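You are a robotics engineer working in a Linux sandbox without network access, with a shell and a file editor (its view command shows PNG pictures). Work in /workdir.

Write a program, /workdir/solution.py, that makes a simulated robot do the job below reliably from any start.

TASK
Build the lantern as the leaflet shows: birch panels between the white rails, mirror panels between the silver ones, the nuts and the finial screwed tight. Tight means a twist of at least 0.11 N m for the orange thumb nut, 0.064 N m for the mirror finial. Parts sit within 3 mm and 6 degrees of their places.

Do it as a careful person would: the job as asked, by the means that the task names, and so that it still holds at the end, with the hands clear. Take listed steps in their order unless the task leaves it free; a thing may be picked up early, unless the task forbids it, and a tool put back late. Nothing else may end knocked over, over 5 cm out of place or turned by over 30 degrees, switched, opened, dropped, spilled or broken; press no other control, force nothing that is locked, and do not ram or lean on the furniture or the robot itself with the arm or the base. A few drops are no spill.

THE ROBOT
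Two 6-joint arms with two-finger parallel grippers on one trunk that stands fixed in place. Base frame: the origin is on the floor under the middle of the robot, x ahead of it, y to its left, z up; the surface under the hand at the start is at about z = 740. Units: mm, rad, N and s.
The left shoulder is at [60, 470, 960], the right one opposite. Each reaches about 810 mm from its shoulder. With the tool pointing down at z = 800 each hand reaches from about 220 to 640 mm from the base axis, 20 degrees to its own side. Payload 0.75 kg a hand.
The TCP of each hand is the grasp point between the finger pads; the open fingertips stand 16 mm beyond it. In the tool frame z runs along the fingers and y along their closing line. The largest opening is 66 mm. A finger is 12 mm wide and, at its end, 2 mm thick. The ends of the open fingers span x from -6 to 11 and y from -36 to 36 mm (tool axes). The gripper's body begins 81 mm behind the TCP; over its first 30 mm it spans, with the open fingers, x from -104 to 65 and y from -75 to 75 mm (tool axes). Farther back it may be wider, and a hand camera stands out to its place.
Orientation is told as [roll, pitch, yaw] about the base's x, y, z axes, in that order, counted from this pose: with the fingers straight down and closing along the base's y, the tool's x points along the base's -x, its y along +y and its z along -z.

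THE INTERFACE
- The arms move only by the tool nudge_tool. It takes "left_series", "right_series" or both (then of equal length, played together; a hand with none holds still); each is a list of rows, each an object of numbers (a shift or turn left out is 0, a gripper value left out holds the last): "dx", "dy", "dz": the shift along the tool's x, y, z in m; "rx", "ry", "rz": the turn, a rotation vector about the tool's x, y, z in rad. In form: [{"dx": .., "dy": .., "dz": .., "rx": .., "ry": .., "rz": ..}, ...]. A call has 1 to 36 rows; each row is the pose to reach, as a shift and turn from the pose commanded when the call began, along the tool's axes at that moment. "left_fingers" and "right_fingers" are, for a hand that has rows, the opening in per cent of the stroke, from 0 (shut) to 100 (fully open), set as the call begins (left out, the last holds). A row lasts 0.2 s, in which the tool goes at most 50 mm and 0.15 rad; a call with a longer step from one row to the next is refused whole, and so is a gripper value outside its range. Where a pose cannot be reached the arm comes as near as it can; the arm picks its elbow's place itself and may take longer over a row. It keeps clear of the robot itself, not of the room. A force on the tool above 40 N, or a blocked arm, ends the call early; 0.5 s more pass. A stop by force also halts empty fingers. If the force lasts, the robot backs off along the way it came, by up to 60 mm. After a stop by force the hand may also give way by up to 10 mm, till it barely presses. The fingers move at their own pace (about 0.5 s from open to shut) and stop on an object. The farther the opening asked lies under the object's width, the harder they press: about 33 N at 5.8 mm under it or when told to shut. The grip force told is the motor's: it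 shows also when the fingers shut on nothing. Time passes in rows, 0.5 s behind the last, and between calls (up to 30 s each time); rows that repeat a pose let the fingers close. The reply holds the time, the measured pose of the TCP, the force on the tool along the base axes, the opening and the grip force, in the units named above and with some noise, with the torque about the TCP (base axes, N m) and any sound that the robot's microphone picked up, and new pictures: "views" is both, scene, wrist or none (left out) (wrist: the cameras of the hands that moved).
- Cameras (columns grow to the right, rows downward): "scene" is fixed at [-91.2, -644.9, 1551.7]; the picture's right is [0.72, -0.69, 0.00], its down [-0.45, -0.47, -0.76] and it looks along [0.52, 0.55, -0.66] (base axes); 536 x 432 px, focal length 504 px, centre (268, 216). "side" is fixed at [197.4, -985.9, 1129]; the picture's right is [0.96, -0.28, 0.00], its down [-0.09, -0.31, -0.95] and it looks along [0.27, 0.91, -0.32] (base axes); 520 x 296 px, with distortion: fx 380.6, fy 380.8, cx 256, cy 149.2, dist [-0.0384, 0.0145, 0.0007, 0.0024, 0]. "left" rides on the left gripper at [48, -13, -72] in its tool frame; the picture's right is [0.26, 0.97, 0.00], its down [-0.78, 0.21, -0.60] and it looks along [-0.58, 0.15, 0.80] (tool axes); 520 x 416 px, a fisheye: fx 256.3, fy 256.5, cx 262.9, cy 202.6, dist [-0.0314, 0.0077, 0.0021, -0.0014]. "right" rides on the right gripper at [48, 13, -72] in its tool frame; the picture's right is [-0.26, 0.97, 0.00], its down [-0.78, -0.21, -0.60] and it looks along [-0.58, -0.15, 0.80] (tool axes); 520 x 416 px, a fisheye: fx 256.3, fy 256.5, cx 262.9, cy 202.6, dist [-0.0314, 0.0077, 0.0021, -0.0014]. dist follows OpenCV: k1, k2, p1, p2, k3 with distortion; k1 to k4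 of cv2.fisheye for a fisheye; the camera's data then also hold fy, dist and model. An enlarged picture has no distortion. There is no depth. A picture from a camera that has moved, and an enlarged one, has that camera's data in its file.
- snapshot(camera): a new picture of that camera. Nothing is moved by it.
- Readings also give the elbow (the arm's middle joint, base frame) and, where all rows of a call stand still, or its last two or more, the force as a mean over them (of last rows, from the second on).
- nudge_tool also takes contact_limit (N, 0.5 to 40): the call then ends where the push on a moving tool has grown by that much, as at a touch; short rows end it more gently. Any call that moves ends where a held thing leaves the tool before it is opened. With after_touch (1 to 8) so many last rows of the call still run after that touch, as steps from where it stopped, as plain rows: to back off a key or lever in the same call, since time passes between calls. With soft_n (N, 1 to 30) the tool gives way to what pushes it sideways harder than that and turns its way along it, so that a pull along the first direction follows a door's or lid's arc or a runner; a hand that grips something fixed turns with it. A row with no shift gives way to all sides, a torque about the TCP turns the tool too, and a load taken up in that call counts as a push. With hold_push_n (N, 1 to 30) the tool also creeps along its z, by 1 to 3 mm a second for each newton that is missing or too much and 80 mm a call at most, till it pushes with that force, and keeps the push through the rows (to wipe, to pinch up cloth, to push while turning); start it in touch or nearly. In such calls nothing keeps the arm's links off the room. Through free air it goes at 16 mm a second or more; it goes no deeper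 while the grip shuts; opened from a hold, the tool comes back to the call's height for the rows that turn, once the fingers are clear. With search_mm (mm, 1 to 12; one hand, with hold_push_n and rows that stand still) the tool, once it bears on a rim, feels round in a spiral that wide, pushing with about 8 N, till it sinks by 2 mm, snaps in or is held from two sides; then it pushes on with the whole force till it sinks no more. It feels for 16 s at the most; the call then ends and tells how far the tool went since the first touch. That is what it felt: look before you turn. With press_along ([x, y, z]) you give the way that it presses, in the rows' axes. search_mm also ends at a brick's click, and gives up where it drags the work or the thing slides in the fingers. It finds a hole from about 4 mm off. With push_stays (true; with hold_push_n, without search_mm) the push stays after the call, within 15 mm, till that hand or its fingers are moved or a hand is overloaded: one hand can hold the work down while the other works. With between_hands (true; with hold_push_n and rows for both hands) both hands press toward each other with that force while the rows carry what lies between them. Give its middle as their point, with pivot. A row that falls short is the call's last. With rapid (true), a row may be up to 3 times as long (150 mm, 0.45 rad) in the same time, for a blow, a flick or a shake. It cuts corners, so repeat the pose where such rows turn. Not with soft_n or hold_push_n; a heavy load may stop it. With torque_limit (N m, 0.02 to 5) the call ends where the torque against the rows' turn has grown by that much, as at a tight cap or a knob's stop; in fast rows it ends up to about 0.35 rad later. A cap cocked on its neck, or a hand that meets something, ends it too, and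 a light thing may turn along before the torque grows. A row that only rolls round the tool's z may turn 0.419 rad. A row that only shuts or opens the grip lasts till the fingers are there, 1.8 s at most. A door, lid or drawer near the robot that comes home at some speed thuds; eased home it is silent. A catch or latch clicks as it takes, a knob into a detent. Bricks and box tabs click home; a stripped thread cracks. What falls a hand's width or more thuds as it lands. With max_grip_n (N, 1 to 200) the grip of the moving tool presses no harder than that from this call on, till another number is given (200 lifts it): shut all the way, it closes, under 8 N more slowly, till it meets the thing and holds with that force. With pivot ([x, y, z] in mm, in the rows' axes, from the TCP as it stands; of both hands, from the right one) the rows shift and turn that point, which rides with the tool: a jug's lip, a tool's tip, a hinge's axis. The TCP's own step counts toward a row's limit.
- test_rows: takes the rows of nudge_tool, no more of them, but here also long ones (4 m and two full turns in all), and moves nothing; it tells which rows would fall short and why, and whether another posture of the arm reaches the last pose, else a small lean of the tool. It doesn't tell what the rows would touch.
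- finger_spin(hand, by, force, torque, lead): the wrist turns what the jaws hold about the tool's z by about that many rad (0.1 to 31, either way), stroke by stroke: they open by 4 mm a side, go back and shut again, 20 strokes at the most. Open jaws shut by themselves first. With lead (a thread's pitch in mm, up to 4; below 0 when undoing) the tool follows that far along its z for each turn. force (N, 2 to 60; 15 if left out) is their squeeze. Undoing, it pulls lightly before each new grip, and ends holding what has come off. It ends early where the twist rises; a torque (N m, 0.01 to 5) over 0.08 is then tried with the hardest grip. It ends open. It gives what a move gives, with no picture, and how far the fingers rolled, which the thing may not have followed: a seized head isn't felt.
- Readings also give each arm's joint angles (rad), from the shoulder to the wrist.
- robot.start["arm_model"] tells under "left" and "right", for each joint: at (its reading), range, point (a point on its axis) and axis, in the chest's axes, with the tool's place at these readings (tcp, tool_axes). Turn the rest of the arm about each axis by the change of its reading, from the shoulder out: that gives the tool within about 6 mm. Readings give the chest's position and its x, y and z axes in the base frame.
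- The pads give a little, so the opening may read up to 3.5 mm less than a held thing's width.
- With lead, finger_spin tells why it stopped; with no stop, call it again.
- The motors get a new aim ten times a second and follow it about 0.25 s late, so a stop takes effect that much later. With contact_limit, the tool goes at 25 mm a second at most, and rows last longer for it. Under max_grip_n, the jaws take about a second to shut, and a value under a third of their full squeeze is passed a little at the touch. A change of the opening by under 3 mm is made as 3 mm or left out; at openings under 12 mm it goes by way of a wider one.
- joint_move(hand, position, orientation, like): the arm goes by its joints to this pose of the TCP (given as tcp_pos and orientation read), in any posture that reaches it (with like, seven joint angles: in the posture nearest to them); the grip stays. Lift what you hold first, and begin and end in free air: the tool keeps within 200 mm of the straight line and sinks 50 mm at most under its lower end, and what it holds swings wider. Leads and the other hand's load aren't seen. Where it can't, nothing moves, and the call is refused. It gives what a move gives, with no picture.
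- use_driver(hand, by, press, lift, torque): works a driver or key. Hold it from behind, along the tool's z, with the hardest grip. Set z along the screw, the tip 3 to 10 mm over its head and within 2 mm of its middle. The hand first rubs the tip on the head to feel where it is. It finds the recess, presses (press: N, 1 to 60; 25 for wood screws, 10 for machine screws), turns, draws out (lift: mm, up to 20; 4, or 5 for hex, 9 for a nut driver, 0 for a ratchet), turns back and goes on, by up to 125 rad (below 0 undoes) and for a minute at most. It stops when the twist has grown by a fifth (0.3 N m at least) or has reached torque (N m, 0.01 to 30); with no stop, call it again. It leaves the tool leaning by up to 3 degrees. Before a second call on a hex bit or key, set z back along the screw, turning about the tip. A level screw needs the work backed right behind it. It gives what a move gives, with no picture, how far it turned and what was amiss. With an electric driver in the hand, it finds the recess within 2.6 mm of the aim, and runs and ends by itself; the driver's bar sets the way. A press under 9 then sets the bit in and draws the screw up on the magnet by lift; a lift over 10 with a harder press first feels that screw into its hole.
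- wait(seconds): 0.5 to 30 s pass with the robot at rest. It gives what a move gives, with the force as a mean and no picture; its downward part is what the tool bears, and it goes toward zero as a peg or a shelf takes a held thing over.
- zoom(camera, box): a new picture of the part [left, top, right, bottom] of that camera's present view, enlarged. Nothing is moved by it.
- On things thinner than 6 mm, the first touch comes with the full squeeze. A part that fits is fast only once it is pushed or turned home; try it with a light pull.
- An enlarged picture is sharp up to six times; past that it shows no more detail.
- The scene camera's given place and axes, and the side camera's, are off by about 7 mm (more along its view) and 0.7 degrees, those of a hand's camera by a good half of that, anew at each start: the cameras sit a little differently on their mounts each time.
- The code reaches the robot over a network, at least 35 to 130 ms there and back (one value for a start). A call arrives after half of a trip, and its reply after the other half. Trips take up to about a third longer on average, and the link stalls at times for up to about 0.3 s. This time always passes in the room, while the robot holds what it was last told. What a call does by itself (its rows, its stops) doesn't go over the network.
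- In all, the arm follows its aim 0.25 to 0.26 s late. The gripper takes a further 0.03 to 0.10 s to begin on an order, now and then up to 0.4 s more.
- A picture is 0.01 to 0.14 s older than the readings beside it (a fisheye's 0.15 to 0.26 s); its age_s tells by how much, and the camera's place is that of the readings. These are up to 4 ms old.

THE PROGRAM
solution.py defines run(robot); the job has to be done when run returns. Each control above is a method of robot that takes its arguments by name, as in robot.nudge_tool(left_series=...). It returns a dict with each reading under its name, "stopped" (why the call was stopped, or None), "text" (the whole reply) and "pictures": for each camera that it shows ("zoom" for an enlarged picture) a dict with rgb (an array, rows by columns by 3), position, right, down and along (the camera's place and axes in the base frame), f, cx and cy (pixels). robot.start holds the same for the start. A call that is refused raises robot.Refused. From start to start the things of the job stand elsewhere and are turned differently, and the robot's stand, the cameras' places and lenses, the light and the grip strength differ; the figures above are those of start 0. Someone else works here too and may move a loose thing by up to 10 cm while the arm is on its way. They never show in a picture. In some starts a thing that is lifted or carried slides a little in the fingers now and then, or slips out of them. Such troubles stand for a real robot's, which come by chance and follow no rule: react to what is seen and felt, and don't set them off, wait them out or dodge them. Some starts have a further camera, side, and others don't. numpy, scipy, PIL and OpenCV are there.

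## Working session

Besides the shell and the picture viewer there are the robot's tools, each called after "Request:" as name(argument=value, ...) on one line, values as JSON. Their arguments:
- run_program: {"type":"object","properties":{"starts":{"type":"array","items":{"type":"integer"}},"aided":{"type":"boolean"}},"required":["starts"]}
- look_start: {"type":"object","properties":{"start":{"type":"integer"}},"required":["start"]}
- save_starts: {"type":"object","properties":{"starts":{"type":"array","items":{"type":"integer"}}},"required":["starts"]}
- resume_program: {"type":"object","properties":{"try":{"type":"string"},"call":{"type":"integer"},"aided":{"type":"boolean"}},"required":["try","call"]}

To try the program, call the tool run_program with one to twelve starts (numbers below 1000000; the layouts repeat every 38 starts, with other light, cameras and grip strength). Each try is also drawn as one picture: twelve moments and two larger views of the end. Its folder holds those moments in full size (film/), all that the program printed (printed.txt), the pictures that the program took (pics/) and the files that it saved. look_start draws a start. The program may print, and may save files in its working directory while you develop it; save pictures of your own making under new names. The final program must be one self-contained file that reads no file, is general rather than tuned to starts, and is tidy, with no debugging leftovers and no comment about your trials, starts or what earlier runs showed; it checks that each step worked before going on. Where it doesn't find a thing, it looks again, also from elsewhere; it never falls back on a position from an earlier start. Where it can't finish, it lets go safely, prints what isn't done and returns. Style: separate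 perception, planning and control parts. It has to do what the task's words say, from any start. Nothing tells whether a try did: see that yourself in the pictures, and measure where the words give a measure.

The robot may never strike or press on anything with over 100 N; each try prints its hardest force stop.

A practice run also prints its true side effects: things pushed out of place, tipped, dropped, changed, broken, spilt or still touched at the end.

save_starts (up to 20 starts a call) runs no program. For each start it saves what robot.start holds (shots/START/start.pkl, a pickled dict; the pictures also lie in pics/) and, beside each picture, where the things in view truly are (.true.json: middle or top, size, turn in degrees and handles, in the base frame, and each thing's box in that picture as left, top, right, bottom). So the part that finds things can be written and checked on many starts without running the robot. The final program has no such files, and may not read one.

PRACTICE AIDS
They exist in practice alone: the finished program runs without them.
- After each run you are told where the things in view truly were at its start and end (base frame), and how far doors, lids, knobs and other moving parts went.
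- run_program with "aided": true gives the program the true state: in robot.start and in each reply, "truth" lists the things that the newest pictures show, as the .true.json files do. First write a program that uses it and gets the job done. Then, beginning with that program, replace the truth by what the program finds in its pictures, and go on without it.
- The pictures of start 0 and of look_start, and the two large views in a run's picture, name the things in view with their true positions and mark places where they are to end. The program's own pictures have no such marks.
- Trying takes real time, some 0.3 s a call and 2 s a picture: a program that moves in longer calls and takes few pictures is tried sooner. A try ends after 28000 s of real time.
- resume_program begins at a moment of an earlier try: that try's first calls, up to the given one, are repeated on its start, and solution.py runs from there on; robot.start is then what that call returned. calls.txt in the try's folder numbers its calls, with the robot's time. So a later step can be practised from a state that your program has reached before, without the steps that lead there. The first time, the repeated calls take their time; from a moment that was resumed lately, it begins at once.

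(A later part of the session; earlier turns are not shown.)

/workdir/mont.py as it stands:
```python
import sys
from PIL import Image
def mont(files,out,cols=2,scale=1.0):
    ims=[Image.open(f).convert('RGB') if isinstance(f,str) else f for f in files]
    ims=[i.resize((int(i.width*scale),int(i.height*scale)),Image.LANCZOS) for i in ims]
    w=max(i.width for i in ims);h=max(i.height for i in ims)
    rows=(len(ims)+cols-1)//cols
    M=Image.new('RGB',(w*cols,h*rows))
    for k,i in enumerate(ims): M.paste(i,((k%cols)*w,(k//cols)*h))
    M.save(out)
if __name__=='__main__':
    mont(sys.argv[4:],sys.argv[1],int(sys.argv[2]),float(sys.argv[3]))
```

Request:
run_program(starts=[119,117,128,115,120,121,122,125,129,392,47,52])

```text
start 119: the program ran to its end; ended at 1771 s after 970 calls; force stops 0; side effects: none; picture: runs/019_start119/film.png
truly, at the start (base frame, mm): battery candle middle [411.0, -150.0, 787.0], turned 163.0 degrees; silver post middle [415.0, 185.0, 797.0], turned -90.0 degrees; birch panel middle [570.0, 195.0, 797.0], turned -90.0 degrees; silver post middle [415.0, 265.0, 797.0], turned -90.0 degrees; mirror panel middle [655.0, 235.0, 797.0], turned -90.0 degrees; silver post middle [415.0, 345.0, 797.0], turned -90.0 degrees; birch panel middle [570.0, 285.0, 797.0], turned -90.0 degrees; silver post middle [475.0, 225.0, 797.0], turned -90.0 degrees; mirror panel middle [655.0, 325.0, 797.0], turned -90.0 degrees; silver post middle [475.0, 305.0, 797.0], turned -90.0 degrees; birch panel middle [570.0, 375.0, 797.0], turned -90.0 degrees; silver post middle [475.0, 385.0, 797.0], turned -90.0 degrees; mirror panel middle [655.0, 415.0, 797.0], turned -90.0 degrees; top frame middle [585.0, -382.0, 754.0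], turned -60.0 degrees; lantern roof middle [616.0, -198.0, 774.0], turned 4.0 degrees; orange thumb nut middle [415.0, -205.0, 760.0], turned -90.0 degrees
truly, at the end (base frame, mm): battery candle middle [542.0, 36.0, 803.0], turned 136.0 degrees; silver post middle [597.0, 3.0, 813.0], turned -84.0 degrees; birch panel middle [515.0, 86.0, 813.0], turned 30.0 degrees; silver post middle [597.0, 68.0, 813.0], turned 127.0 degrees; mirror panel middle [485.0, 36.0, 813.0], turned -91.0 degrees; silver post middle [541.0, -29.0, 813.0], turned 171.0 degrees; birch panel middle [514.0, -14.0, 813.0], turned -31.0 degrees; silver post middle [542.0, 101.0, 813.0], turned -102.0 degrees; mirror panel middle [570.0, -12.0, 813.0], turned 30.0 degrees; silver post middle [485.0, 69.0, 813.0], turned -155.0 degrees; birch panel middle [597.0, 36.0, 813.0], turned -91.0 degrees; silver post middle [485.0, 4.0, 813.0], turned 66.0 degrees; mirror panel middle [570.0, 84.0, 813.0], turned -31.0 degrees; top frame middle [542.0, 37.0, 865.0], turned 29.0 degrees; lantern roof middle [540.0, 37.0, 887.0], turned -32.0 degrees; orange thumb nut middle [597.0, 3.0, 880.0], turned 58.0 degrees
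The lantern is built.

start 117: the program ran to its end; ended at 1550 s after 937 calls; force stops 0; side effects: none; picture: runs/019_start117/film.png
truly, at the start (base frame, mm): battery candle middle [290.0, 61.0, 787.0], turned 87.0 degrees; silver post middle [315.0, 285.0, 797.0], turned -90.0 degrees; birch panel middle [470.0, 295.0, 797.0], turned -90.0 degrees; silver post middle [315.0, 365.0, 797.0], turned -90.0 degrees; mirror panel middle [555.0, 335.0, 797.0], turned -90.0 degrees; silver post middle [315.0, 445.0, 797.0], turned -90.0 degrees; birch panel middle [470.0, 385.0, 797.0], turned -90.0 degrees; silver post middle [375.0, 325.0, 797.0], turned -90.0 degrees; mirror panel middle [555.0, 425.0, 797.0], turned -90.0 degrees; silver post middle [375.0, 405.0, 797.0], turned -90.0 degrees; birch panel middle [470.0, 475.0, 797.0], turned -90.0 degrees; silver post middle [375.0, 485.0, 797.0], turned -90.0 degrees; mirror panel middle [555.0, 515.0, 797.0], turned -90.0 degrees; top frame middle [447.0, -302.0, 754.0], turned 131.0 degrees; lantern roof middle [453.0, -14.0, 774.0], turned -7.0 degrees; orange thumb nut middle [315.0, -105.0, 760.0], turned -90.0 degrees
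truly, at the end (base frame, mm): battery candle middle [440.0, 134.0, 803.0], turned 78.0 degrees; silver post middle [443.0, 200.0, 813.0], turned -153.0 degrees; birch panel middle [497.0, 131.0, 813.0], turned -92.0 degrees; silver post middle [383.0, 104.0, 813.0], turned -156.0 degrees; mirror panel middle [465.0, 84.0, 813.0], turned 27.0 degrees; silver post middle [386.0, 170.0, 813.0], turned 158.0 degrees; birch panel middle [409.0, 88.0, 813.0], turned -33.0 degrees; silver post middle [495.0, 100.0, 813.0], turned -167.0 degrees; mirror panel middle [384.0, 137.0, 813.0], turned 88.0 degrees; silver post middle [498.0, 165.0, 813.0], turned -138.0 degrees; birch panel middle [414.0, 184.0, 813.0], turned 28.0 degrees; silver post middle [438.0, 70.0, 813.0], turned -176.0 degrees; mirror panel middle [472.0, 182.0, 813.0], turned 148.0 degrees; top frame middle [441.0, 133.0, 865.0], turned -93.0 degrees; lantern roof middle [441.0, 134.0, 887.0], turned 26.0 degrees; orange thumb nut middle [496.0, 100.0, 880.0], turned 39.0 degrees
The lantern is built.

start 128: the program ran to its end; ended at 1953 s after 1003 calls; force stops 0; side effects: none; picture: runs/019_start128/film.png
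truly, at the start (base frame, mm): battery candle middle [430.0, -266.0, 787.0], turned 43.0 degrees; silver post middle [365.0, 85.0, 797.0], turned -90.0 degrees; birch panel middle [520.0, 95.0, 797.0], turned -90.0 degrees; silver post middle [365.0, 165.0, 797.0], turned -90.0 degrees; mirror panel middle [605.0, 135.0, 797.0], turned -90.0 degrees; silver post middle [365.0, 245.0, 797.0], turned -90.0 degrees; birch panel middle [520.0, 185.0, 797.0], turned -90.0 degrees; silver post middle [425.0, 125.0, 797.0], turned -90.0 degrees; mirror panel middle [605.0, 225.0, 797.0], turned -90.0 degrees; silver post middle [425.0, 205.0, 797.0], turned -90.0 degrees; birch panel middle [520.0, 275.0, 797.0], turned -90.0 degrees; silver post middle [425.0, 285.0, 797.0], turned -90.0 degrees; mirror panel middle [605.0, 315.0, 797.0], turned -90.0 degrees; top frame middle [512.0, -446.0, 754.0], turned -90.0 degrees; lantern roof middle [583.0, -235.0, 774.0], turned -20.0 degrees; orange thumb nut middle [365.0, -305.0, 760.0], turned -90.0 degrees
truly, at the end (base frame, mm): battery candle middle [490.0, -65.0, 803.0], turned 50.0 degrees; silver post middle [545.0, -99.0, 813.0], turned -130.0 degrees; birch panel middle [459.0, -112.0, 813.0], turned 148.0 degrees; silver post middle [433.0, -95.0, 813.0], turned 101.0 degrees; mirror panel middle [434.0, -61.0, 813.0], turned -92.0 degrees; silver post middle [548.0, -35.0, 813.0], turned 125.0 degrees; birch panel middle [547.0, -67.0, 813.0], turned 88.0 degrees; silver post middle [487.0, -130.0, 813.0], turned -27.0 degrees; mirror panel middle [518.0, -16.0, 813.0], turned -32.0 degrees; silver post middle [493.0, 0.0, 813.0], turned 84.0 degrees; birch panel middle [462.0, -16.0, 813.0], turned 28.0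 degrees; silver post middle [435.0, -30.0, 813.0], turned -160.0 degrees; mirror panel middle [516.0, -115.0, 813.0], turned 27.0 degrees; top frame middle [492.0, -64.0, 865.0], turned 27.0 degrees; lantern roof middle [490.0, -64.0, 887.0], turned -33.0 degrees; orange thumb nut middle [493.0, 0.0, 880.0], turned 165.0 degrees
The lantern is built.

start 115: the program ran to its end; ended at 270 s after 127 calls; force stops 0; side effects: none; picture: runs/019_start115/film.png
truly, at the start (base frame, mm): battery candle middle [574.0, -39.0, 787.0], turned -161.0 degrees; silver post middle [315.0, 85.0, 797.0], turned -90.0 degrees; birch panel middle [470.0, 95.0, 797.0], turned -90.0 degrees; silver post middle [315.0, 165.0, 797.0], turned -90.0 degrees; mirror panel middle [555.0, 135.0, 797.0], turned -90.0 degrees; silver post middle [315.0, 245.0, 797.0], turned -90.0 degrees; birch panel middle [470.0, 185.0, 797.0], turned -90.0 degrees; silver post middle [375.0, 125.0, 797.0], turned -90.0 degrees; mirror panel middle [555.0, 225.0, 797.0], turned -90.0 degrees; silver post middle [375.0, 205.0, 797.0], turned -90.0 degrees; birch panel middle [470.0, 275.0, 797.0], turned -90.0 degrees; silver post middle [375.0, 285.0, 797.0], turned -90.0 degrees; mirror panel middle [555.0, 315.0, 797.0], turned -90.0 degrees; top frame middle [498.0, -470.0, 754.0], turned 15.0 degrees; lantern roof middle [478.0, -236.0, 774.0], turned -170.0 degrees; orange thumb nut middle [315.0, -305.0, 760.0], turned -90.0 degrees
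truly, at the end (base frame, mm): battery candle middle [505.0, 76.0, 772.0], turned -133.0 degrees; silver post middle [315.0, 85.0, 797.0], turned -90.0 degrees; birch panel middle [470.0, 95.0, 797.0], turned -90.0 degrees; silver post middle [315.0, 165.0, 797.0], turned -90.0 degrees; mirror panel middle [555.0, 135.0, 797.0], turned -90.0 degrees; silver post middle [315.0, 245.0, 797.0], turned -90.0 degrees; birch panel middle [470.0, 185.0, 797.0], turned -90.0 degrees; silver post middle [375.0, 125.0, 797.0], turned -90.0 degrees; mirror panel middle [555.0, 225.0, 797.0], turned -90.0 degrees; silver post middle [375.0, 205.0, 797.0], turned -90.0 degrees; birch panel middle [470.0, 275.0, 797.0], turned -90.0 degrees; silver post middle [375.0, 285.0, 797.0], turned -90.0 degrees; mirror panel middle [555.0, 315.0, 797.0], turned -90.0 degrees; top frame middle [498.0, -470.0, 754.0], turned 15.0 degrees; lantern roof middle [478.0, -236.0, 774.0], turned -170.0 degrees; orange thumb nut middle [315.0, -305.0, 760.0], turned -90.0 degrees
Not finished: no way to bring the candle to its place. Not in place: 1 x candle, 6 x post, 3 x birch panel, 3 x mirror panel, 1 x frame, 3 x nut, 1 x roof, 1 x finial.
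obot, name)(**arguments)
  File "solution.py", line 2584, in f
    if Dev.troubles > Dev.most_troubles or Dev.t > Dev.most_time or time.time() - Dev.t0 > Dev.most_wall or os.path.exists('/workdir/tmp/abort'): raise Abort()
                                                                                                                                                  ^^^^^^^^^^^^^
<run_path>.Abort

start 120: the program ran to its end; ended at 1624 s after 927 calls; force stops 0; side effects: none; picture: runs/019_start120/film.png
truly, at the start (base frame, mm): battery candle middle [349.0, -52.0, 787.0], turned -75.0 degrees; silver post middle [365.0, 135.0, 797.0], turned -90.0 degrees; birch panel middle [520.0, 145.0, 797.0], turned -90.0 degrees; silver post middle [365.0, 215.0, 797.0], turned -90.0 degrees; mirror panel middle [605.0, 185.0, 797.0], turned -90.0 degrees; silver post middle [365.0, 295.0, 797.0], turned -90.0 degrees; birch panel middle [520.0, 235.0, 797.0], turned -90.0 degrees; silver post middle [425.0, 175.0, 797.0], turned -90.0 degrees; mirror panel middle [605.0, 275.0, 797.0], turned -90.0 degrees; silver post middle [425.0, 255.0, 797.0], turned -90.0 degrees; birch panel middle [520.0, 325.0, 797.0], turned -90.0 degrees; silver post middle [425.0, 335.0, 797.0], turned -90.0 degrees; mirror panel middle [605.0, 365.0, 797.0], turned -90.0 degrees; top frame middle [555.0, -336.0, 754.0], turned -90.0 degrees; lantern roof middle [550.0, -180.0, 774.0], turned -90.0 degrees; orange thumb nut middle [365.0, -255.0, 760.0], turned -90.0 degrees
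truly, at the end (base frame, mm): battery candle middle [490.0, -15.0, 803.0], turned -93.0 degrees; silver post middle [545.0, -49.0, 813.0], turned -130.0 degrees; birch panel middle [464.0, 35.0, 813.0], turned 28.0 degrees; silver post middle [548.0, 16.0, 813.0], turned 80.0 degrees; mirror panel middle [434.0, -11.0, 813.0], turned -92.0 degrees; silver post middle [488.0, -79.0, 813.0], turned 96.0 degrees; birch panel middle [461.0, -63.0, 813.0], turned -32.0 degrees; silver post middle [493.0, 50.0, 813.0], turned -79.0 degrees; mirror panel middle [518.0, -64.0, 813.0], turned 28.0 degrees; silver post middle [435.0, 20.0, 813.0], turned -112.0 degrees; birch panel middle [547.0, -16.0, 813.0], turned -92.0 degrees; silver post middle [433.0, -45.0, 813.0], turned -27.0 degrees; mirror panel middle [520.0, 34.0, 813.0], turned -32.0 degrees; top frame middle [491.0, -15.0, 865.0], turned -92.0 degrees; lantern roof middle [491.0, -14.0, 887.0], turned -92.0 degrees; orange thumb nut middle [493.0, 50.0, 880.0], turned 94.0 degrees
The finial is tight, but seems to stand too high.
The lantern is built.

start 121: the program ran to its end; ended at 1482 s after 839 calls; force stops 0; side effects: none; picture: runs/019_start121/film.png
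truly, at the start (base frame, mm): battery candle middle [283.0, 80.0, 787.0], turned -21.0 degrees; silver post middle [315.0, 235.0, 797.0], turned -90.0 degrees; birch panel middle [470.0, 245.0, 797.0], turned -90.0 degrees; silver post middle [315.0, 315.0, 797.0], turned -90.0 degrees; mirror panel middle [555.0, 285.0, 797.0], turned -90.0 degrees; silver post middle [315.0, 395.0, 797.0], turned -90.0 degrees; birch panel middle [470.0, 335.0, 797.0], turned -90.0 degrees; silver post middle [375.0, 275.0, 797.0], turned -90.0 degrees; mirror panel middle [555.0, 375.0, 797.0], turned -90.0 degrees; silver post middle [375.0, 355.0, 797.0], turned -90.0 degrees; birch panel middle [470.0, 425.0, 797.0], turned -90.0 degrees; silver post middle [375.0, 435.0, 797.0], turned -90.0 degrees; mirror panel middle [555.0, 465.0, 797.0], turned -90.0 degrees; top frame middle [468.0, -326.0, 754.0], turned -86.0 degrees; lantern roof middle [491.0, -151.0, 774.0], turned -10.0 degrees; orange thumb nut middle [307.0, -148.0, 760.0], turned 76.0 degrees
truly, at the end (base frame, mm): battery candle middle [440.0, 84.0, 803.0], turned -27.0 degrees; silver post middle [496.0, 52.0, 813.0], turned -25.0 degrees; birch panel middle [497.0, 82.0, 813.0], turned -91.0 degrees; silver post middle [385.0, 118.0, 813.0], turned -158.0 degrees; mirror panel middle [470.0, 133.0, 813.0], turned -31.0 degrees; silver post middle [383.0, 53.0, 813.0], turned -78.0 degrees; birch panel middle [412.0, 134.0, 813.0], turned 29.0 degrees; silver post middle [498.0, 116.0, 813.0], turned -99.0 degrees; mirror panel middle [469.0, 37.0, 813.0], turned 29.0 degrees; silver post middle [442.0, 150.0, 813.0], turned -156.0 degrees; birch panel middle [412.0, 36.0, 813.0], turned -31.0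 degrees; silver post middle [439.0, 20.0, 813.0], turned -53.0 degrees; mirror panel middle [384.0, 84.0, 813.0], turned -91.0 degrees; top frame middle [440.0, 86.0, 865.0], turned 148.0 degrees; lantern roof middle [441.0, 85.0, 887.0], turned -93.0 degrees; orange thumb nut middle [496.0, 51.0, 880.0], turned 164.0 degrees
The lantern is built.

start 122: the program ran to its end; ended at 687 s after 435 calls; force stops 0; side effects: none; picture: runs/019_start122/film.png
truly, at the start (base frame, mm): battery candle middle [286.0, -102.0, 787.0], turned -97.0 degrees; silver post middle [315.0, 85.0, 797.0], turned -90.0 degrees; birch panel middle [470.0, 95.0, 797.0], turned -90.0 degrees; silver post middle [315.0, 165.0, 797.0], turned -90.0 degrees; mirror panel middle [555.0, 135.0, 797.0], turned -90.0 degrees; silver post middle [315.0, 245.0, 797.0], turned -90.0 degrees; birch panel middle [470.0, 185.0, 797.0], turned -90.0 degrees; silver post middle [375.0, 125.0, 797.0], turned -90.0 degrees; mirror panel middle [555.0, 225.0, 797.0], turned -90.0 degrees; silver post middle [375.0, 205.0, 797.0], turned -90.0 degrees; birch panel middle [470.0, 275.0, 797.0], turned -90.0 degrees; silver post middle [375.0, 285.0, 797.0], turned -90.0 degrees; mirror panel middle [555.0, 315.0, 797.0], turned -90.0 degrees; top frame middle [456.0, -484.0, 754.0], turned 180.0 degrees; lantern roof middle [444.0, -241.0, 774.0], turned 59.0 degrees; orange thumb nut middle [315.0, -305.0, 760.0], turned -90.0 degrees
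truly, at the end (base frame, mm): battery candle middle [440.0, -65.0, 803.0], turned -159.0 degrees; silver post middle [496.0, -32.0, 813.0], turned -110.0 degrees; birch panel middle [496.0, -65.0, 813.0], turned -90.0 degrees; silver post middle [440.0, -130.0, 813.0], turned -67.0 degrees; mirror panel middle [555.0, 135.0, 797.0], turned -90.0 degrees; silver post middle [384.0, -98.0, 813.0], turned 17.0 degrees; birch panel middle [264.0, -41.0, 750.0], turned -25.0 degrees; silver post middle [496.0, -98.0, 813.0], turned -76.0 degrees; mirror panel middle [555.0, 225.0, 797.0], turned -90.0 degrees; silver post middle [440.0, -1.0, 813.0], turned -64.0 degrees; birch panel middle [253.0, -203.0, 748.0], turned 128.0 degrees; silver post middle [383.0, -34.0, 813.0], turned -83.0 degrees; mirror panel middle [555.0, 315.0, 797.0], turned -90.0 degrees; top frame middle [456.0, -484.0, 754.0], turned 180.0 degrees; lantern roof middle [444.0, -241.0, 774.0], turned 59.0 degrees; orange thumb nut middle [315.0, -305.0, 760.0], turned -90.0 degrees
Not finished: no way to bring the birch panel to its place. Not in place: 2 x birch panel, 3 x mirror panel, 1 x frame, 3 x nut, 1 x roof, 1 x finial.

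start 125: the program ran to its end; ended at 1589 s after 890 calls; force stops 0; side effects: none; picture: runs/019_start125/film.png
truly, at the start (base frame, mm): battery candle middle [328.0, 58.0, 787.0], turned 31.0 degrees; silver post middle [365.0, 235.0, 797.0], turned -90.0 degrees; birch panel middle [520.0, 245.0, 797.0], turned -90.0 degrees; silver post middle [365.0, 315.0, 797.0], turned -90.0 degrees; mirror panel middle [605.0, 285.0, 797.0], turned -90.0 degrees; silver post middle [365.0, 395.0, 797.0], turned -90.0 degrees; birch panel middle [520.0, 335.0, 797.0], turned -90.0 degrees; silver post middle [425.0, 275.0, 797.0], turned -90.0 degrees; mirror panel middle [605.0, 375.0, 797.0], turned -90.0 degrees; silver post middle [425.0, 355.0, 797.0], turned -90.0 degrees; birch panel middle [520.0, 425.0, 797.0], turned -90.0 degrees; silver post middle [425.0, 435.0, 797.0], turned -90.0 degrees; mirror panel middle [605.0, 465.0, 797.0], turned -90.0 degrees; top frame middle [510.0, -336.0, 754.0], turned 93.0 degrees; lantern roof middle [561.0, -150.0, 774.0], turned 174.0 degrees; orange thumb nut middle [365.0, -155.0, 760.0], turned -90.0 degrees
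truly, at the end (base frame, mm): battery candle middle [489.0, 85.0, 803.0], turned 25.0 degrees; silver post middle [491.0, 150.0, 813.0], turned -97.0 degrees; birch panel middle [546.0, 82.0, 813.0], turned -91.0 degrees; silver post middle [433.0, 54.0, 813.0], turned -115.0 degrees; mirror panel middle [434.0, 86.0, 813.0], turned -91.0 degrees; silver post middle [435.0, 119.0, 813.0], turned -69.0 degrees; birch panel middle [460.0, 38.0, 813.0], turned -32.0 degrees; silver post middle [547.0, 116.0, 813.0], turned -145.0 degrees; mirror panel middle [515.0, 35.0, 813.0], turned 29.0 degrees; silver post middle [488.0, 20.0, 813.0], turned -129.0 degrees; birch panel middle [462.0, 134.0, 813.0], turned 29.0 degrees; silver post middle [546.0, 52.0, 813.0], turned 69.0 degrees; mirror panel middle [521.0, 132.0, 813.0], turned 149.0 degrees; top frame middle [491.0, 86.0, 865.0], turned 28.0 degrees; lantern roof middle [491.0, 85.0, 887.0], turned 147.0 degrees; orange thumb nut middle [545.0, 51.0, 880.0], turned -37.0 degrees
The lantern is built.

start 129: the program ran to its end; ended at 1479 s after 879 calls; force stops 0; side effects: none; picture: runs/019_start129/film.png
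truly, at the start (base frame, mm): battery candle middle [429.0, -100.0, 787.0], turned 8.0 degrees; silver post middle [365.0, 185.0, 797.0], turned -90.0 degrees; birch panel middle [520.0, 195.0, 797.0], turned -90.0 degrees; silver post middle [365.0, 265.0, 797.0], turned -90.0 degrees; mirror panel middle [605.0, 235.0, 797.0], turned -90.0 degrees; silver post middle [365.0, 345.0, 797.0], turned -90.0 degrees; birch panel middle [520.0, 285.0, 797.0], turned -90.0 degrees; silver post middle [425.0, 225.0, 797.0], turned -90.0 degrees; mirror panel middle [605.0, 325.0, 797.0], turned -90.0 degrees; silver post middle [425.0, 305.0, 797.0], turned -90.0 degrees; birch panel middle [520.0, 375.0, 797.0], turned -90.0 degrees; silver post middle [425.0, 385.0, 797.0], turned -90.0 degrees; mirror panel middle [605.0, 415.0, 797.0], turned -90.0 degrees; top frame middle [573.0, -351.0, 754.0], turned 28.0 degrees; lantern roof middle [550.0, -130.0, 774.0], turned -90.0 degrees; orange thumb nut middle [382.0, -216.0, 760.0], turned -146.0 degrees
truly, at the end (base frame, mm): battery candle middle [492.0, 34.0, 803.0], turned 12.0 degrees; silver post middle [491.0, 100.0, 813.0], turned -157.0 degrees; birch panel middle [547.0, 34.0, 813.0], turned -90.0 degrees; silver post middle [435.0, 2.0, 813.0], turned -157.0 degrees; mirror panel middle [521.0, 82.0, 813.0], turned -30.0 degrees; silver post middle [435.0, 67.0, 813.0], turned -69.0 degrees; birch panel middle [465.0, -15.0, 813.0], turned -30.0 degrees; silver post middle [548.0, 66.0, 813.0], turned -53.0 degrees; mirror panel middle [286.0, 73.0, 744.0], turned 91.0 degrees; silver post middle [548.0, 2.0, 813.0], turned 106.0 degrees; birch panel middle [464.0, 84.0, 813.0], turned 30.0 degrees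; silver post middle [491.0, -31.0, 813.0], turned 84.0 degrees; mirror panel middle [520.0, -14.0, 813.0], turned 30.0 degrees; top frame middle [573.0, -351.0, 754.0], turned 28.0 degrees; lantern roof middle [550.0, -130.0, 774.0], turned -90.0 degrees; orange thumb nut middle [382.0, -216.0, 760.0], turned -146.0 degrees
Not finished: no mirror panel is to be found. Not in place: 1 x mirror panel, 1 x frame, 3 x nut, 1 x roof, 1 x finial.

start 392: the program ran to its end; ended at 410 s after 282 calls; force stops 0; side effects: none; picture: runs/019_start392/film.png
truly, at the start (base frame, mm): battery candle middle [397.0, -210.0, 787.0], turned 42.0 degrees; silver post middle [315.0, 135.0, 797.0], turned -90.0 degrees; birch panel middle [470.0, 145.0, 797.0], turned -90.0 degrees; silver post middle [315.0, 215.0, 797.0], turned -90.0 degrees; mirror panel middle [555.0, 185.0, 797.0], turned -90.0 degrees; silver post middle [315.0, 295.0, 797.0], turned -90.0 degrees; birch panel middle [470.0, 235.0, 797.0], turned -90.0 degrees; silver post middle [375.0, 175.0, 797.0], turned -90.0 degrees; mirror panel middle [555.0, 275.0, 797.0], turned -90.0 degrees; silver post middle [375.0, 255.0, 797.0], turned -90.0 degrees; birch panel middle [470.0, 325.0, 797.0], turned -90.0 degrees; silver post middle [375.0, 335.0, 797.0], turned -90.0 degrees; mirror panel middle [555.0, 365.0, 797.0], turned -90.0 degrees; top frame middle [505.0, -336.0, 754.0], turned -90.0 degrees; lantern roof middle [500.0, -180.0, 774.0], turned -90.0 degrees; orange thumb nut middle [297.0, -237.0, 760.0], turned 146.0 degrees
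truly, at the end (base frame, mm): battery candle middle [305.0, -15.0, 787.0], turned 37.0 degrees; silver post middle [315.0, 135.0, 797.0], turned -90.0 degrees; birch panel middle [470.0, 145.0, 797.0], turned -90.0 degrees; silver post middle [315.0, 215.0, 797.0], turned -90.0 degrees; mirror panel middle [555.0, 185.0, 797.0], turned -90.0 degrees; silver post middle [315.0, 295.0, 797.0], turned -90.0 degrees; birch panel middle [470.0, 235.0, 797.0], turned -90.0 degrees; silver post middle [375.0, 175.0, 797.0], turned -90.0 degrees; mirror panel middle [555.0, 275.0, 797.0], turned -90.0 degrees; silver post middle [375.0, 255.0, 797.0], turned -90.0 degrees; birch panel middle [470.0, 325.0, 797.0], turned -90.0 degrees; silver post middle [375.0, 335.0, 797.0], turned -90.0 degrees; mirror panel middle [555.0, 365.0, 797.0], turned -90.0 degrees; top frame middle [505.0, -336.0, 754.0], turned -90.0 degrees; lantern roof middle [500.0, -180.0, 774.0], turned -90.0 degrees; orange thumb nut middle [305.0, -120.0, 760.0], turned 50.0 degrees
obot, name)(**arguments)
  File "solution.py", line 2584, in f
    if Dev.troubles > Dev.most_troubles or Dev.t > Dev.most_time or time.time() - Dev.t0 > Dev.most_wall or os.path.exists('/workdir/tmp/abort'): raise Abort()
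                                                                                                                                                  ^^^^^^^^^^^^^
<run_path>.Abort

start 47: the program ran to its end; ended at 500 s after 322 calls; force stops 0; side effects: none; picture: runs/019_start47/film.png
truly, at the start (base frame, mm): battery candle middle [336.0, -138.0, 787.0], turned -45.0 degrees; silver post middle [265.0, 185.0, 797.0], turned -90.0 degrees; birch panel middle [420.0, 195.0, 797.0], turned -90.0 degrees; silver post middle [265.0, 265.0, 797.0], turned -90.0 degrees; mirror panel middle [505.0, 235.0, 797.0], turned -90.0 degrees; silver post middle [265.0, 345.0, 797.0], turned -90.0 degrees; birch panel middle [420.0, 285.0, 797.0], turned -90.0 degrees; silver post middle [325.0, 225.0, 797.0], turned -90.0 degrees; mirror panel middle [505.0, 325.0, 797.0], turned -90.0 degrees; silver post middle [325.0, 305.0, 797.0], turned -90.0 degrees; birch panel middle [420.0, 375.0, 797.0], turned -90.0 degrees; silver post middle [325.0, 385.0, 797.0], turned -90.0 degrees; mirror panel middle [505.0, 415.0, 797.0], turned -90.0 degrees; top frame middle [455.0, -286.0, 754.0], turned -90.0 degrees; lantern roof middle [450.0, -130.0, 774.0], turned -90.0 degrees; orange thumb nut middle [283.0, -208.0, 760.0], turned -66.0 degrees
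truly, at the end (base frame, mm): battery candle middle [326.0, -107.0, 787.0], turned -101.0 degrees; silver post middle [265.0, 185.0, 797.0], turned -90.0 degrees; birch panel middle [420.0, 195.0, 797.0], turned -90.0 degrees; silver post middle [265.0, 265.0, 797.0], turned -90.0 degrees; mirror panel middle [505.0, 235.0, 797.0], turned -90.0 degrees; silver post middle [265.0, 345.0, 797.0], turned -90.0 degrees; birch panel middle [420.0, 285.0, 797.0], turned -90.0 degrees; silver post middle [325.0, 225.0, 797.0], turned -90.0 degrees; mirror panel middle [505.0, 325.0, 797.0], turned -90.0 degrees; silver post middle [325.0, 305.0, 797.0], turned -90.0 degrees; birch panel middle [420.0, 375.0, 797.0], turned -90.0 degrees; silver post middle [325.0, 385.0, 797.0], turned -90.0 degrees; mirror panel middle [505.0, 415.0, 797.0], turned -90.0 degrees; top frame middle [455.0, -286.0, 754.0], turned -90.0 degrees; lantern roof middle [450.0, -130.0, 774.0], turned -90.0 degrees; orange thumb nut middle [256.0, 70.0, 760.0], turned -122.0 degrees
obot, name)(**arguments)
  File "solution.py", line 2584, in f
    if Dev.troubles > Dev.most_troubles or Dev.t > Dev.most_time or time.time() - Dev.t0 > Dev.most_wall or os.path.exists('/workdir/tmp/abort'): raise Abort()
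                                                                                                                                                  ^^^^^^^^^^^^^
<run_path>.Abort

start 52: the program ran to its end; ended at 458 s after 303 calls; force stops 0; side effects: none; picture: runs/019_start52/film.png
truly, at the start (base frame, mm): battery candle middle [430.0, -266.0, 787.0], turned 43.0 degrees; silver post middle [365.0, 85.0, 797.0], turned -90.0 degrees; birch panel middle [520.0, 95.0, 797.0], turned -90.0 degrees; silver post middle [365.0, 165.0, 797.0], turned -90.0 degrees; mirror panel middle [605.0, 135.0, 797.0], turned -90.0 degrees; silver post middle [365.0, 245.0, 797.0], turned -90.0 degrees; birch panel middle [520.0, 185.0, 797.0], turned -90.0 degrees; silver post middle [425.0, 125.0, 797.0], turned -90.0 degrees; mirror panel middle [605.0, 225.0, 797.0], turned -90.0 degrees; silver post middle [425.0, 205.0, 797.0], turned -90.0 degrees; birch panel middle [520.0, 275.0, 797.0], turned -90.0 degrees; silver post middle [425.0, 285.0, 797.0], turned -90.0 degrees; mirror panel middle [605.0, 315.0, 797.0], turned -90.0 degrees; top frame middle [512.0, -446.0, 754.0], turned -90.0 degrees; lantern roof middle [583.0, -235.0, 774.0], turned -20.0 degrees; orange thumb nut middle [365.0, -305.0, 760.0], turned -90.0 degrees
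truly, at the end (base frame, mm): battery candle middle [354.0, -169.0, 787.0], turned 50.0 degrees; silver post middle [365.0, 85.0, 797.0], turned -90.0 degrees; birch panel middle [520.0, 95.0, 797.0], turned -90.0 degrees; silver post middle [365.0, 165.0, 797.0], turned -90.0 degrees; mirror panel middle [605.0, 135.0, 797.0], turned -90.0 degrees; silver post middle [365.0, 245.0, 797.0], turned -90.0 degrees; birch panel middle [520.0, 185.0, 797.0], turned -90.0 degrees; silver post middle [425.0, 125.0, 797.0], turned -90.0 degrees; mirror panel middle [605.0, 225.0, 797.0], turned -90.0 degrees; silver post middle [425.0, 205.0, 797.0], turned -90.0 degrees; birch panel middle [520.0, 275.0, 797.0], turned -90.0 degrees; silver post middle [425.0, 285.0, 797.0], turned -90.0 degrees; mirror panel middle [605.0, 315.0, 797.0], turned -90.0 degrees; top frame middle [512.0, -446.0, 754.0], turned -90.0 degrees; lantern roof middle [583.0, -235.0, 774.0], turned -20.0 degrees; orange thumb nut middle [426.0, 40.0, 760.0], turned 1.0 degrees
obot, name)(**arguments)
  File "solution.py", line 2584, in f
    if Dev.troubles > Dev.most_troubles or Dev.t > Dev.most_time or time.time() - Dev.t0 > Dev.most_wall or os.path.exists('/workdir/tmp/abort'): raise Abort()
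                                                                                                                                                  ^^^^^^^^^^^^^
<run_path>.Abort
```

```bash
cd /workdir; for s in 119 117 128 115 120 121 122 125 129 392 47 52; do echo "== $s"; grep -E "TROUBLE|END|HOPELESS|DROPPED|TEXT" runs/019_start$s/log.txt | grep -v "Abort\|Dev.troubles" | cut -c1-170 | head -22; done
```

```text
== 119
 315  467.2 TROUBLE a pose is out of reach
 970 1771.4 END cpu 90.58 wall 7253.37 rss 269
== 117
 937 1550.2 END cpu 217.44 wall 6214.85 rss 265
== 128
 426  695.8 TROUBLE the birch panel isn't where it was
1003 1952.8 END cpu 172.03 wall 7220.92 rss 275
== 115
  65  120.5 TROUBLE the candle isn't where it was
  89  158.4 TEXT nudge_tool stopped in row 5 (left hand): the held thing left the tool; the commanded pose is now the measured one heard: thud | stopped in row 5 (left ha
  89  158.4 TROUBLE the candle slipped out of the fingers
 103  172.6 TROUBLE no way to bring the candle to its place
 107  194.3 TROUBLE no way to bring the candle to its place
 111  210.6 TROUBLE no way to bring the candle to its place
 115  226.4 TROUBLE no way to bring the candle to its place
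 119  240.1 TROUBLE no way to bring the candle to its place
 123  255.8 TROUBLE no way to bring the candle to its place
 127  269.6 TROUBLE no way to bring the candle to its place
 127  269.6 END cpu 122.08 wall 610.32 rss 280
== 120
 532  724.1 TROUBLE the mirror panel doesn't go into its place
 927 1623.7 END cpu 84.63 wall 6677.57 rss 273
== 121
 839 1481.9 END cpu 79.12 wall 5575.58 rss 266
== 122
 385  569.7 TROUBLE the birch panel isn't where it was
 405  610.6 TROUBLE the fingers missed the birch panel
 417  624.4 TROUBLE no way to bring the birch panel to its place
 421  639.3 TROUBLE no way to bring the birch panel to its place
 425  651.4 TROUBLE no way to bring the birch panel to its place
 429  661.9 TROUBLE no way to bring the birch panel to its place
 433  674.0 TROUBLE no way to bring the birch panel to its place
 435  686.7 END cpu 118.85 wall 1707.32 rss 273
== 125
 890 1589.2 END cpu 85.79 wall 6388.63 rss 264
== 129
 533  796.9 TROUBLE the fingers missed the mirror panel
 598  923.5 TROUBLE the mirror panel isn't where it was
 644 1013.6 TROUBLE the fingers missed the mirror panel
 690 1106.9 TROUBLE the fingers missed the mirror panel
 738 1202.0 TROUBLE the fingers missed the mirror panel
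 786 1297.2 TROUBLE the fingers missed the mirror panel
 879 1478.5 END cpu 405.78 wall 4003.72 rss 298
== 392
  74  131.9 TEXT nudge_tool None right hand out of reach, approached as far as the arm can: row 25 (row 25: joint 6 at its end (1 is at the shoulder); short by 29.0 mm an
  75  131.9 TROUBLE the robot refused joint_move: it found no way there; nothing moved
 103  177.0 TEXT nudge_tool None right hand out of reach, approached as far as the arm can: row 29 (row 29: joint 4, 6 at its end (1 is at the shoulder); short by 8.0 mm 
 104  177.0 TROUBLE the robot refused joint_move: it found no way there; nothing moved
 132  217.9 TEXT nudge_tool None right hand out of reach, approached as far as the arm can: row 25 (row 25: joint 4, 6 at its end (1 is at the shoulder); short by 6.0 mm 
 133  217.9 TROUBLE the robot refused joint_move: it found no way there; nothing moved
 151  238.8 TROUBLE no move
 155  244.2 TROUBLE no move
 159  247.4 TROUBLE no move
 163  250.6 TROUBLE no move
 167  253.8 TROUBLE no move
 167  253.8 HOPELESS no move
 179  280.9 DROPPED nut [ 59.95 110.43 117.11] 0.99
 180  281.9 TEXT nudge_tool None heard: thud
 181  282.9 TROUBLE the nut slipped out of the fingers
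 228  346.0 DROPPED finial [-147.71  -14.39  117.35] 0.94
 229  347.0 TEXT nudge_tool None heard: thud
 230  348.0 TROUBLE the finial slipped out of the fingers
 266  394.0 TROUBLE no move
 270  400.2 TROUBLE no move
 274  403.4 TROUBLE no move
 278  406.6 TROUBLE no move
== 47
  87  153.4 TROUBLE no move
  91  158.3 TROUBLE no move
  95  161.8 TROUBLE no move
  99  165.2 TROUBLE no move
  99  165.2 HOPELESS no move
 187  305.8 TROUBLE no move
 191  311.7 TROUBLE no move
 195  315.1 TROUBLE no move
 199  318.5 TROUBLE no move
 199  318.5 HOPELESS no move
 226  362.0 TROUBLE no move
 230  368.9 TROUBLE no move
 234  372.4 TROUBLE no move
 238  375.8 TROUBLE no move
 238  375.8 HOPELESS no move
 314  489.2 TROUBLE no move
 318  495.9 TROUBLE no move
 322  499.4 TROUBLE no move
 322  499.4 END cpu 37.62 wall 1127.46 rss 268
== 52
  88  152.8 TROUBLE no move
  92  159.2 TROUBLE no move
  96  162.7 TROUBLE no move
 100  166.0 TROUBLE no move
 100  166.0 HOPELESS no move
 173  276.9 TROUBLE no move
 177  283.8 TROUBLE no move
 181  287.1 TROUBLE no move
 185  290.4 TROUBLE no move
 185  290.4 HOPELESS no move
 209  319.6 TROUBLE no move
 213  325.4 TROUBLE no move
 217  328.9 TROUBLE no move
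 221  332.2 TROUBLE no move
 221  332.2 HOPELESS no move
 295  447.2 TROUBLE no move
 299  454.2 TROUBLE no move
 303  457.7 TROUBLE no move
 303  457.7 END cpu 32.21 wall 1006.59 rss 268
```

```bash
cd /workdir && F='aim|travel|found|cand |anchor|watch|lower|stroke|back '; echo 115; grep -vE "$F" runs/019_start115/log.txt | sed -n 1,40p | cut -c1-220; echo 122;  grep -vE "$F" runs/019_start122/log.txt | awk '$1>=340 && $1<=420' | cut -c1-200
```

```text
115
   0    0.0 CHECKPOINT None cpu 1.20 wall 0.12
  63   99.3 missing {}
  63   99.3 CHECKPOINT candle cpu 21.75 wall 258.13
  63   99.3 PLAN candle right 3.50 30.00 True [ 0.   0.  15.8] 0.00
  65  120.5 seen candle 0.24 0.11 82 [ 4.41 10.36  0.26 -0.07 -0.01  0.01]
  65  120.5 TROUBLE the candle isn't where it was
  77  132.6 missing {}
  77  132.6 CHECKPOINT candle cpu 28.92 wall 319.26
  77  132.6 PLAN candle left 2.00 20.00 False [ -8.09 151.85   0.  ] 0.00
  79  143.0 seen candle 0.90 0.79 84 [-1.43  1.89  0.38  0.32 -0.22  4.58]
  87  152.3 gripped 42.10 [ 0.67 -0.31  0.42 -0.02  0.67  0.29] 32.80
  89  158.4 TEXT nudge_tool stopped in row 5 (left hand): the held thing left the tool; the commanded pose is now the measured one heard: thud | stopped in row 5 (left hand): the held thing left the tool; the commanded p
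  89  158.4 TROUBLE the candle slipped out of the fingers
 103  172.6 missing {}
 103  172.6 CHECKPOINT candle cpu 38.82 wall 390.18
 103  172.6 TROUBLE no way to bring the candle to its place
 107  194.3 CHECKPOINT candle cpu 51.87 wall 427.14
 107  194.3 TROUBLE no way to bring the candle to its place
 111  210.6 CHECKPOINT candle cpu 64.88 wall 461.28
 111  210.6 TROUBLE no way to bring the candle to its place
 115  226.4 CHECKPOINT candle cpu 77.41 wall 496.32
 115  226.4 TROUBLE no way to bring the candle to its place
 119  240.1 CHECKPOINT candle cpu 87.87 wall 527.15
 119  240.1 TROUBLE no way to bring the candle to its place
 123  255.8 CHECKPOINT candle cpu 100.29 wall 568.61
 123  255.8 TROUBLE no way to bring the candle to its place
 127  269.6 CHECKPOINT candle cpu 110.89 wall 599.10
 127  269.6 TROUBLE no way to bring the candle to its place
  File "solution.py", line 2606, in run
    try: main(robot)
         ~~~~^^^^^^^
  File "solution.py", line 2673, in main
    else: real_run(robot)
          ~~~~~~~~^^^^^^^
  File "solution.py", line 2540, in run
    builder.withdraw()
    ~~~~~~~~~~~~~~~~^^
  File "solution.py", line 2525, in withdraw
    self.go(arm, self.parking(arm))
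    ~~~~~~~^^^^^^^^^^^^^^^^^^^^^^^^
122
 347  501.4 missing {}
 347  501.4 CHECKPOINT birch panel cpu 46.50 wall 1234.06
 347  501.4 PLAN birch panel left 2.28 40.00 False [-158.86   63.34    0.  ] 0.00
 350  517.5 seen birch panel 0.85 0.56 88 [ 0.61  0.35 -0.39 -0.02 -0.06  0.16]
 355  523.1 gripped 3.80 [ 0.33 -0.47 -0.88 -0.3   0.25  0.18] 32.70
 361  536.2 held birch panel 0.78 178 [-1.73 -3.67 -1.13] [-2.31 -0.16 -0.53] [0.45 0.51 0.42]
 366  540.9 held birch panel 0.81 176 [-0.35 -1.13 -3.18] [ 0.15 -0.25  0.04] [0.45 0.47 0.4 ]
 374  548.1 placed birch panel 0.13 215 [ 0.5  -0.51 15.53  1.57  1.91 -1.66] [0.82 1.08 0.66]
 383  562.0 missing {'birch panel': 1}
 383  562.0 CHECKPOINT birch panel cpu 57.61 wall 1393.48
 383  562.0 PLAN birch panel right 0.59 10.00 True [28.2  48.84 15.8 ] 0.00
 385  569.7 seen birch panel 0.23 0.17 121 [ -9.43   4.04  -0.12   0.1   -0.03 -14.91]
 385  569.7 TROUBLE the birch panel isn't where it was
 397  583.4 missing {'birch panel': 1}
 397  583.4 CHECKPOINT birch panel cpu 62.62 wall 1445.00
 397  583.4 PLAN birch panel right 5.24 65.00 False [-158.86   63.34    0.  ] 0.00
 399  598.8 seen birch panel 0.60 0.20 105 [ 0.3  -1.59  4.71 -0.5  -0.05  0.09]
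 404  609.4 gripped 14.20 [ 2.52 -4.06 -7.73 -0.    0.4  -0.83] 32.80
 405  610.6 TROUBLE the fingers missed the birch panel
 417  624.4 missing {}
 417  624.4 CHECKPOINT birch panel cpu 76.00 wall 1549.44
 417  624.4 TROUBLE no way to bring the birch panel to its place
```

```bash
cd /workdir && F='aim|travel|found|cand |anchor|watch|lower|stroke|back '; echo 129; grep -vE "$F" runs/019_start129/log.txt | awk '$1>=495 && $1<=660' | cut -c1-200; echo 128;  grep -vE "$F" runs/019_start128/log.txt | awk '$1>=395 && $1<=480' | cut -c1-200; cat dev/lib.py | head -60; cat tmp/v1.py
```

```text
129
 498  723.2 gripped 44.90 [ 0.82 -0.98  0.09  0.07 -0.32 -0.38] 21.90
 504  736.9 held mirror panel 0.64 182 [ 0.73 -0.1  -0.11] [0.62 0.2  0.2 ] [0.46 0.34 0.4 ]
 513  746.1 placed mirror panel 0.26 197 [-0.2  -2.84 13.07  0.25  1.16  0.6 ] [0.64 0.55 0.5 ]
 523  761.0 missing {}
 523  761.0 CHECKPOINT mirror panel cpu 86.75 wall 2127.36
 523  761.0 PLAN mirror panel left 3.90 55.00 False [-95.57 101.57   0.  ] 0.00
 525  787.9 seen mirror panel 0.74 0.23 105 [-0.12 -0.85  1.76  0.1  -0.8  -2.3 ]
 532  795.7 gripped 0.00 [-1.07  1.3  -2.22 -0.04  0.36 -0.32] 16.50
 533  796.9 TROUBLE the fingers missed the mirror panel
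 545  811.9 missing {'mirror panel': 1}
 545  811.9 CHECKPOINT mirror panel cpu 111.75 wall 2294.15
 570  844.5 missing {'mirror panel': 1}
 596  897.6 missing {}
 596  897.6 PLAN mirror panel left 0.68 10.00 True [-28.2   48.84  15.8 ] 0.00
 598  923.5 seen mirror panel 0.21 0.13 121 [ 2.48  1.73 -0.02  0.05  0.03  1.5 ]
 598  923.5 TROUBLE the mirror panel isn't where it was
 611  939.1 missing {'mirror panel': 1}
 611  939.1 CHECKPOINT mirror panel cpu 161.80 wall 2619.61
 636  970.9 missing {}
 636  970.9 PLAN mirror panel right 4.34 55.00 False [-95.46 101.67   0.  ] 0.00
 638 1006.1 seen mirror panel 0.55 0.27 106 [-0.08  0.39  1.47  0.17  0.01  0.21]
 643 1012.4 gripped 0.00 [-1.95  1.58  0.29  0.2  -0.6  -0.12] 15.60
 644 1013.6 TROUBLE the fingers missed the mirror panel
 657 1031.8 missing {'mirror panel': 1}
 657 1031.8 CHECKPOINT mirror panel cpu 208.98 wall 2870.63
128
 395  632.5 PECK birch panel (0, 0) [-1.61  0.72 -5.02] [-0.6  -0.96 -0.25]
 402  639.8 placed birch panel 0.69 123 [-0.67  0.76 -0.75 -0.21  0.48  0.96] [0.33 0.54 0.13]
 402  639.8 CHECKPOINT birch panel cpu 61.41 wall 1630.08
 402  639.8 PLAN birch panel right 8.18 65.00 False [-140.14   37.23    0.  ] 0.00
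 405  665.2 seen birch panel 0.83 0.69 121 [ 0.05 -0.55  1.27  0.02 -0.05 -0.11]
 410  671.8 gripped 44.80 [-1.02 -0.13 -0.8   0.03  0.04 -0.1 ] 32.80
 415  680.2 held birch panel 0.72 95 [-1.05 -1.38  2.14] [-0.08 -1.19 -0.06] [0.61 0.52 0.58]
 424  690.2 placed birch panel 0.54 130 [ 2.12  0.25 12.21 -1.56 -1.14 -0.62] [0.81 0.59 1.59]
 424  690.2 CHECKPOINT birch panel cpu 79.13 wall 1754.44
 424  690.2 PLAN birch panel right 0.89 20.00 True [28.2  48.84 15.8 ] 0.00
 426  695.8 seen birch panel 0.16 0.16 120 [ 4.48  1.54  0.07 -0.03  0.04 -3.53]
 426  695.8 TROUBLE the birch panel isn't where it was
 438  708.9 missing {}
 438  708.9 CHECKPOINT birch panel cpu 83.80 wall 1795.93
 438  708.9 PLAN birch panel right 3.98 55.00 False [-34.25 135.19   0.  ] 0.00
 440  723.5 seen birch panel 0.99 0.96 105 [ 0.28 -0.04 -0.07  0.35  0.19  0.17]
 445  730.3 gripped 44.80 [ 0.79 -0.02  0.12  0.48  0.2   0.27] 32.80
 451  743.0 held birch panel 0.72 170 [ 0.63 -1.96  1.06] [ 0.3  -0.62  1.12] [0.44 0.44 0.42]
 460  753.2 placed birch panel 0.70 240 [-0.36 -0.12 -0.05  0.01  0.06  0.29] [0.41 0.44 0.38]
 460  753.2 CHECKPOINT birch panel cpu 91.16 wall 1903.20
 460  753.2 PLAN birch panel right 0.75 20.00 True [28.2  48.84 15.8 ] 0.00
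 462  758.4 seen birch panel 0.88 0.83 120 [ 0.03 -0.09  0.22  0.1  -0.03 -0.85]
 467  764.8 gripped 3.80 [-0.36 -0.07  0.39  0.08  1.04 -0.6 ] 32.70
 473  774.9 held birch panel 0.83 129 [ 0.69 -0.52 -0.33] [ 1.13 -0.09  0.35] [0.16 0.16 0.1 ]
 478  781.1 PECK birch panel (0, 0) [-2.06  1.32 -5.37] [-1.28 -0.55  0.4 ]
import glob,pickle,time,sys,os
SRC=''.join(open(f).read() for f in sorted(glob.glob('/workdir/src/[a-z]_*.py')))
for a in sys.argv[1:]:
    if a.startswith('SCALE='): SRC=SRC.replace('SCALE = 1.008',a)
open('/workdir/tmp/all.py','w').write(SRC)
exec(compile(SRC,'/workdir/tmp/all.py','exec'))
np.set_printoptions(precision=2,suppress=True,linewidth=170)
from PIL import Image
sys.path.insert(0,'/workdir')
from mont import mont
def oldload(path):
    L=pickle.load(open(path+'/log.pkl','rb'))
    for e in L:
        for p in (e['reply'].get('pictures') or {}).values(): p['rgb']=cv2.imdecode(p['rgb'],1)
    return L
def draw(view,model,pose,sc=1.,im=None,col=(255,0,0),gamma=1.):
    if im is None: im=cv2.resize((255*(view.rgb/255)**gamma).clip(0,255).astype(np.uint8),None,fx=sc,fy=sc,interpolation=cv2.INTER_CUBIC)
    if model is None: return im
    E=visible_edges(model,pose,view)
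    for u in (view.pixels(apply(inverse(view.pose)@pose,E[:,:3]))+.5)*sc-.5:
        cv2.circle(im,(int(u[0]*16),int(u[1]*16)),10,col,-1,cv2.LINE_AA,4)
    return im
def sheet(ims,cols=3,sc=1,out='/workdir/tmp/a.png'): mont([Image.fromarray(i) for i in ims],out,cols,sc)
exec(open('/workdir/dev/harness.py').read())
def note(*a): print(' '.join('%.2f' % x if isinstance(x, (float, np.floating)) else str(x) for x in a))
np.set_printoptions(precision=2,suppress=True,linewidth=170)
def calls(run):
    out=[]
    with open(run+'/calls.pkl','rb') as f:
        while f.peek(1): out.append(pickle.load(f))
    return out
def replay(run):
    """(call, side, joint command path, q reading, reply, args)"""
    aim={}; out=[]; L=Link.__new__(Link)
    for n,name,a,r in calls(run):
        if name=='joint_move':
            ro,p,y=a['orientation']; s=a['hand']; aim[s]=shift(*a['position'])@turn_z(y)@turn_y(p)@turn_x(ro)@TOOL_DOWN
            L.reply=r; out.append((n,s,np.array([backward(s,aim[s])]),L.joints(s),r,a))
        if name=='nudge_tool':
            for s in SIDES:
                if s+'_series' in a and s in aim:
                    P=[aim[s]@from_twist(np.array([w[k] for k in ('dx','dy','dz','rx','ry','rz')])*[1e3,1e3,1e3,1,1,1]) for w in a[s+'_series']]
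                    aim[s]=P[-1]; L.reply=r; Q=[backward(s,p) for p in P]
                    if all(q is not None for q in Q): out.append((n,s,np.array(Q),L.joints(s),r,a))
    return out
def scatter(x,y,xl,yl,title='',col=None,size=(380,260),grid=5,lines=False):
    im=np.full((size[1],size[0],3),255,np.uint8); f=lambda a,b:(int((a-xl[0])/(xl[1]-xl[0])*size[0]),int((yl[1]-b)/(yl[1]-yl[0])*size[1]))
    gx,gy=grid if isinstance(grid,tuple) else (grid,grid)
    for g in np.arange(np.ceil(xl[0]/gx)*gx,xl[1],gx): cv2.line(im,f(g,yl[0]),f(g,yl[1]),(0,0,0) if abs(g)<1e-9 else (220,220,220))
    for g in np.arange(np.ceil(yl[0]/gy)*gy,yl[1],gy): cv2.line(im,f(xl[0],g),f(xl[1],g),(0,0,0) if abs(g)<1e-9 else (220,220,220))
    for k,(a,b) in enumerate(zip(x,y)):
        cv2.circle(im,f(a,b),2,(255,0,0) if col is None else col[k],-1)
        if lines and k: cv2.line(im,f(x[k-1],y[k-1]),f(a,b),(150,150,150))
    cv2.putText(im,title,(3,12),0,.4,(0,0,0)); cv2.rectangle(im,(0,0),(size[0]-1,size[1]-1),(0,0,0)); return im

def _balls(self,d):
    self.__dict__.update(d)
    if 'balls' not in d:
        B=[]
        for P in self.planes:
exec(open('/workdir/dev/lib.py').read())
run,tags,lo,hi=sys.argv[1],sys.argv[2].split(','),int(sys.argv[3]),int(sys.argv[4])
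ims=[]
for e in kept('/workdir/runs/'+run):
    if e['tag'] in tags and lo<=e['call']<=hi:
        for v in e['views']:
            sc=400/v.rgb.shape[1]
            im=draw(v,e['kind'],e['guess'],sc,col=(0,255,255),gamma=.7); im=draw(v,e['kind'],e['pose'],sc,im=im)
            cv2.putText(im,'%d %s %s'%(e['call'],e['tag'],v.side),(3,12),0,.45,(255,255,0)); ims.append(im)
sheet(ims[:12],4)
```

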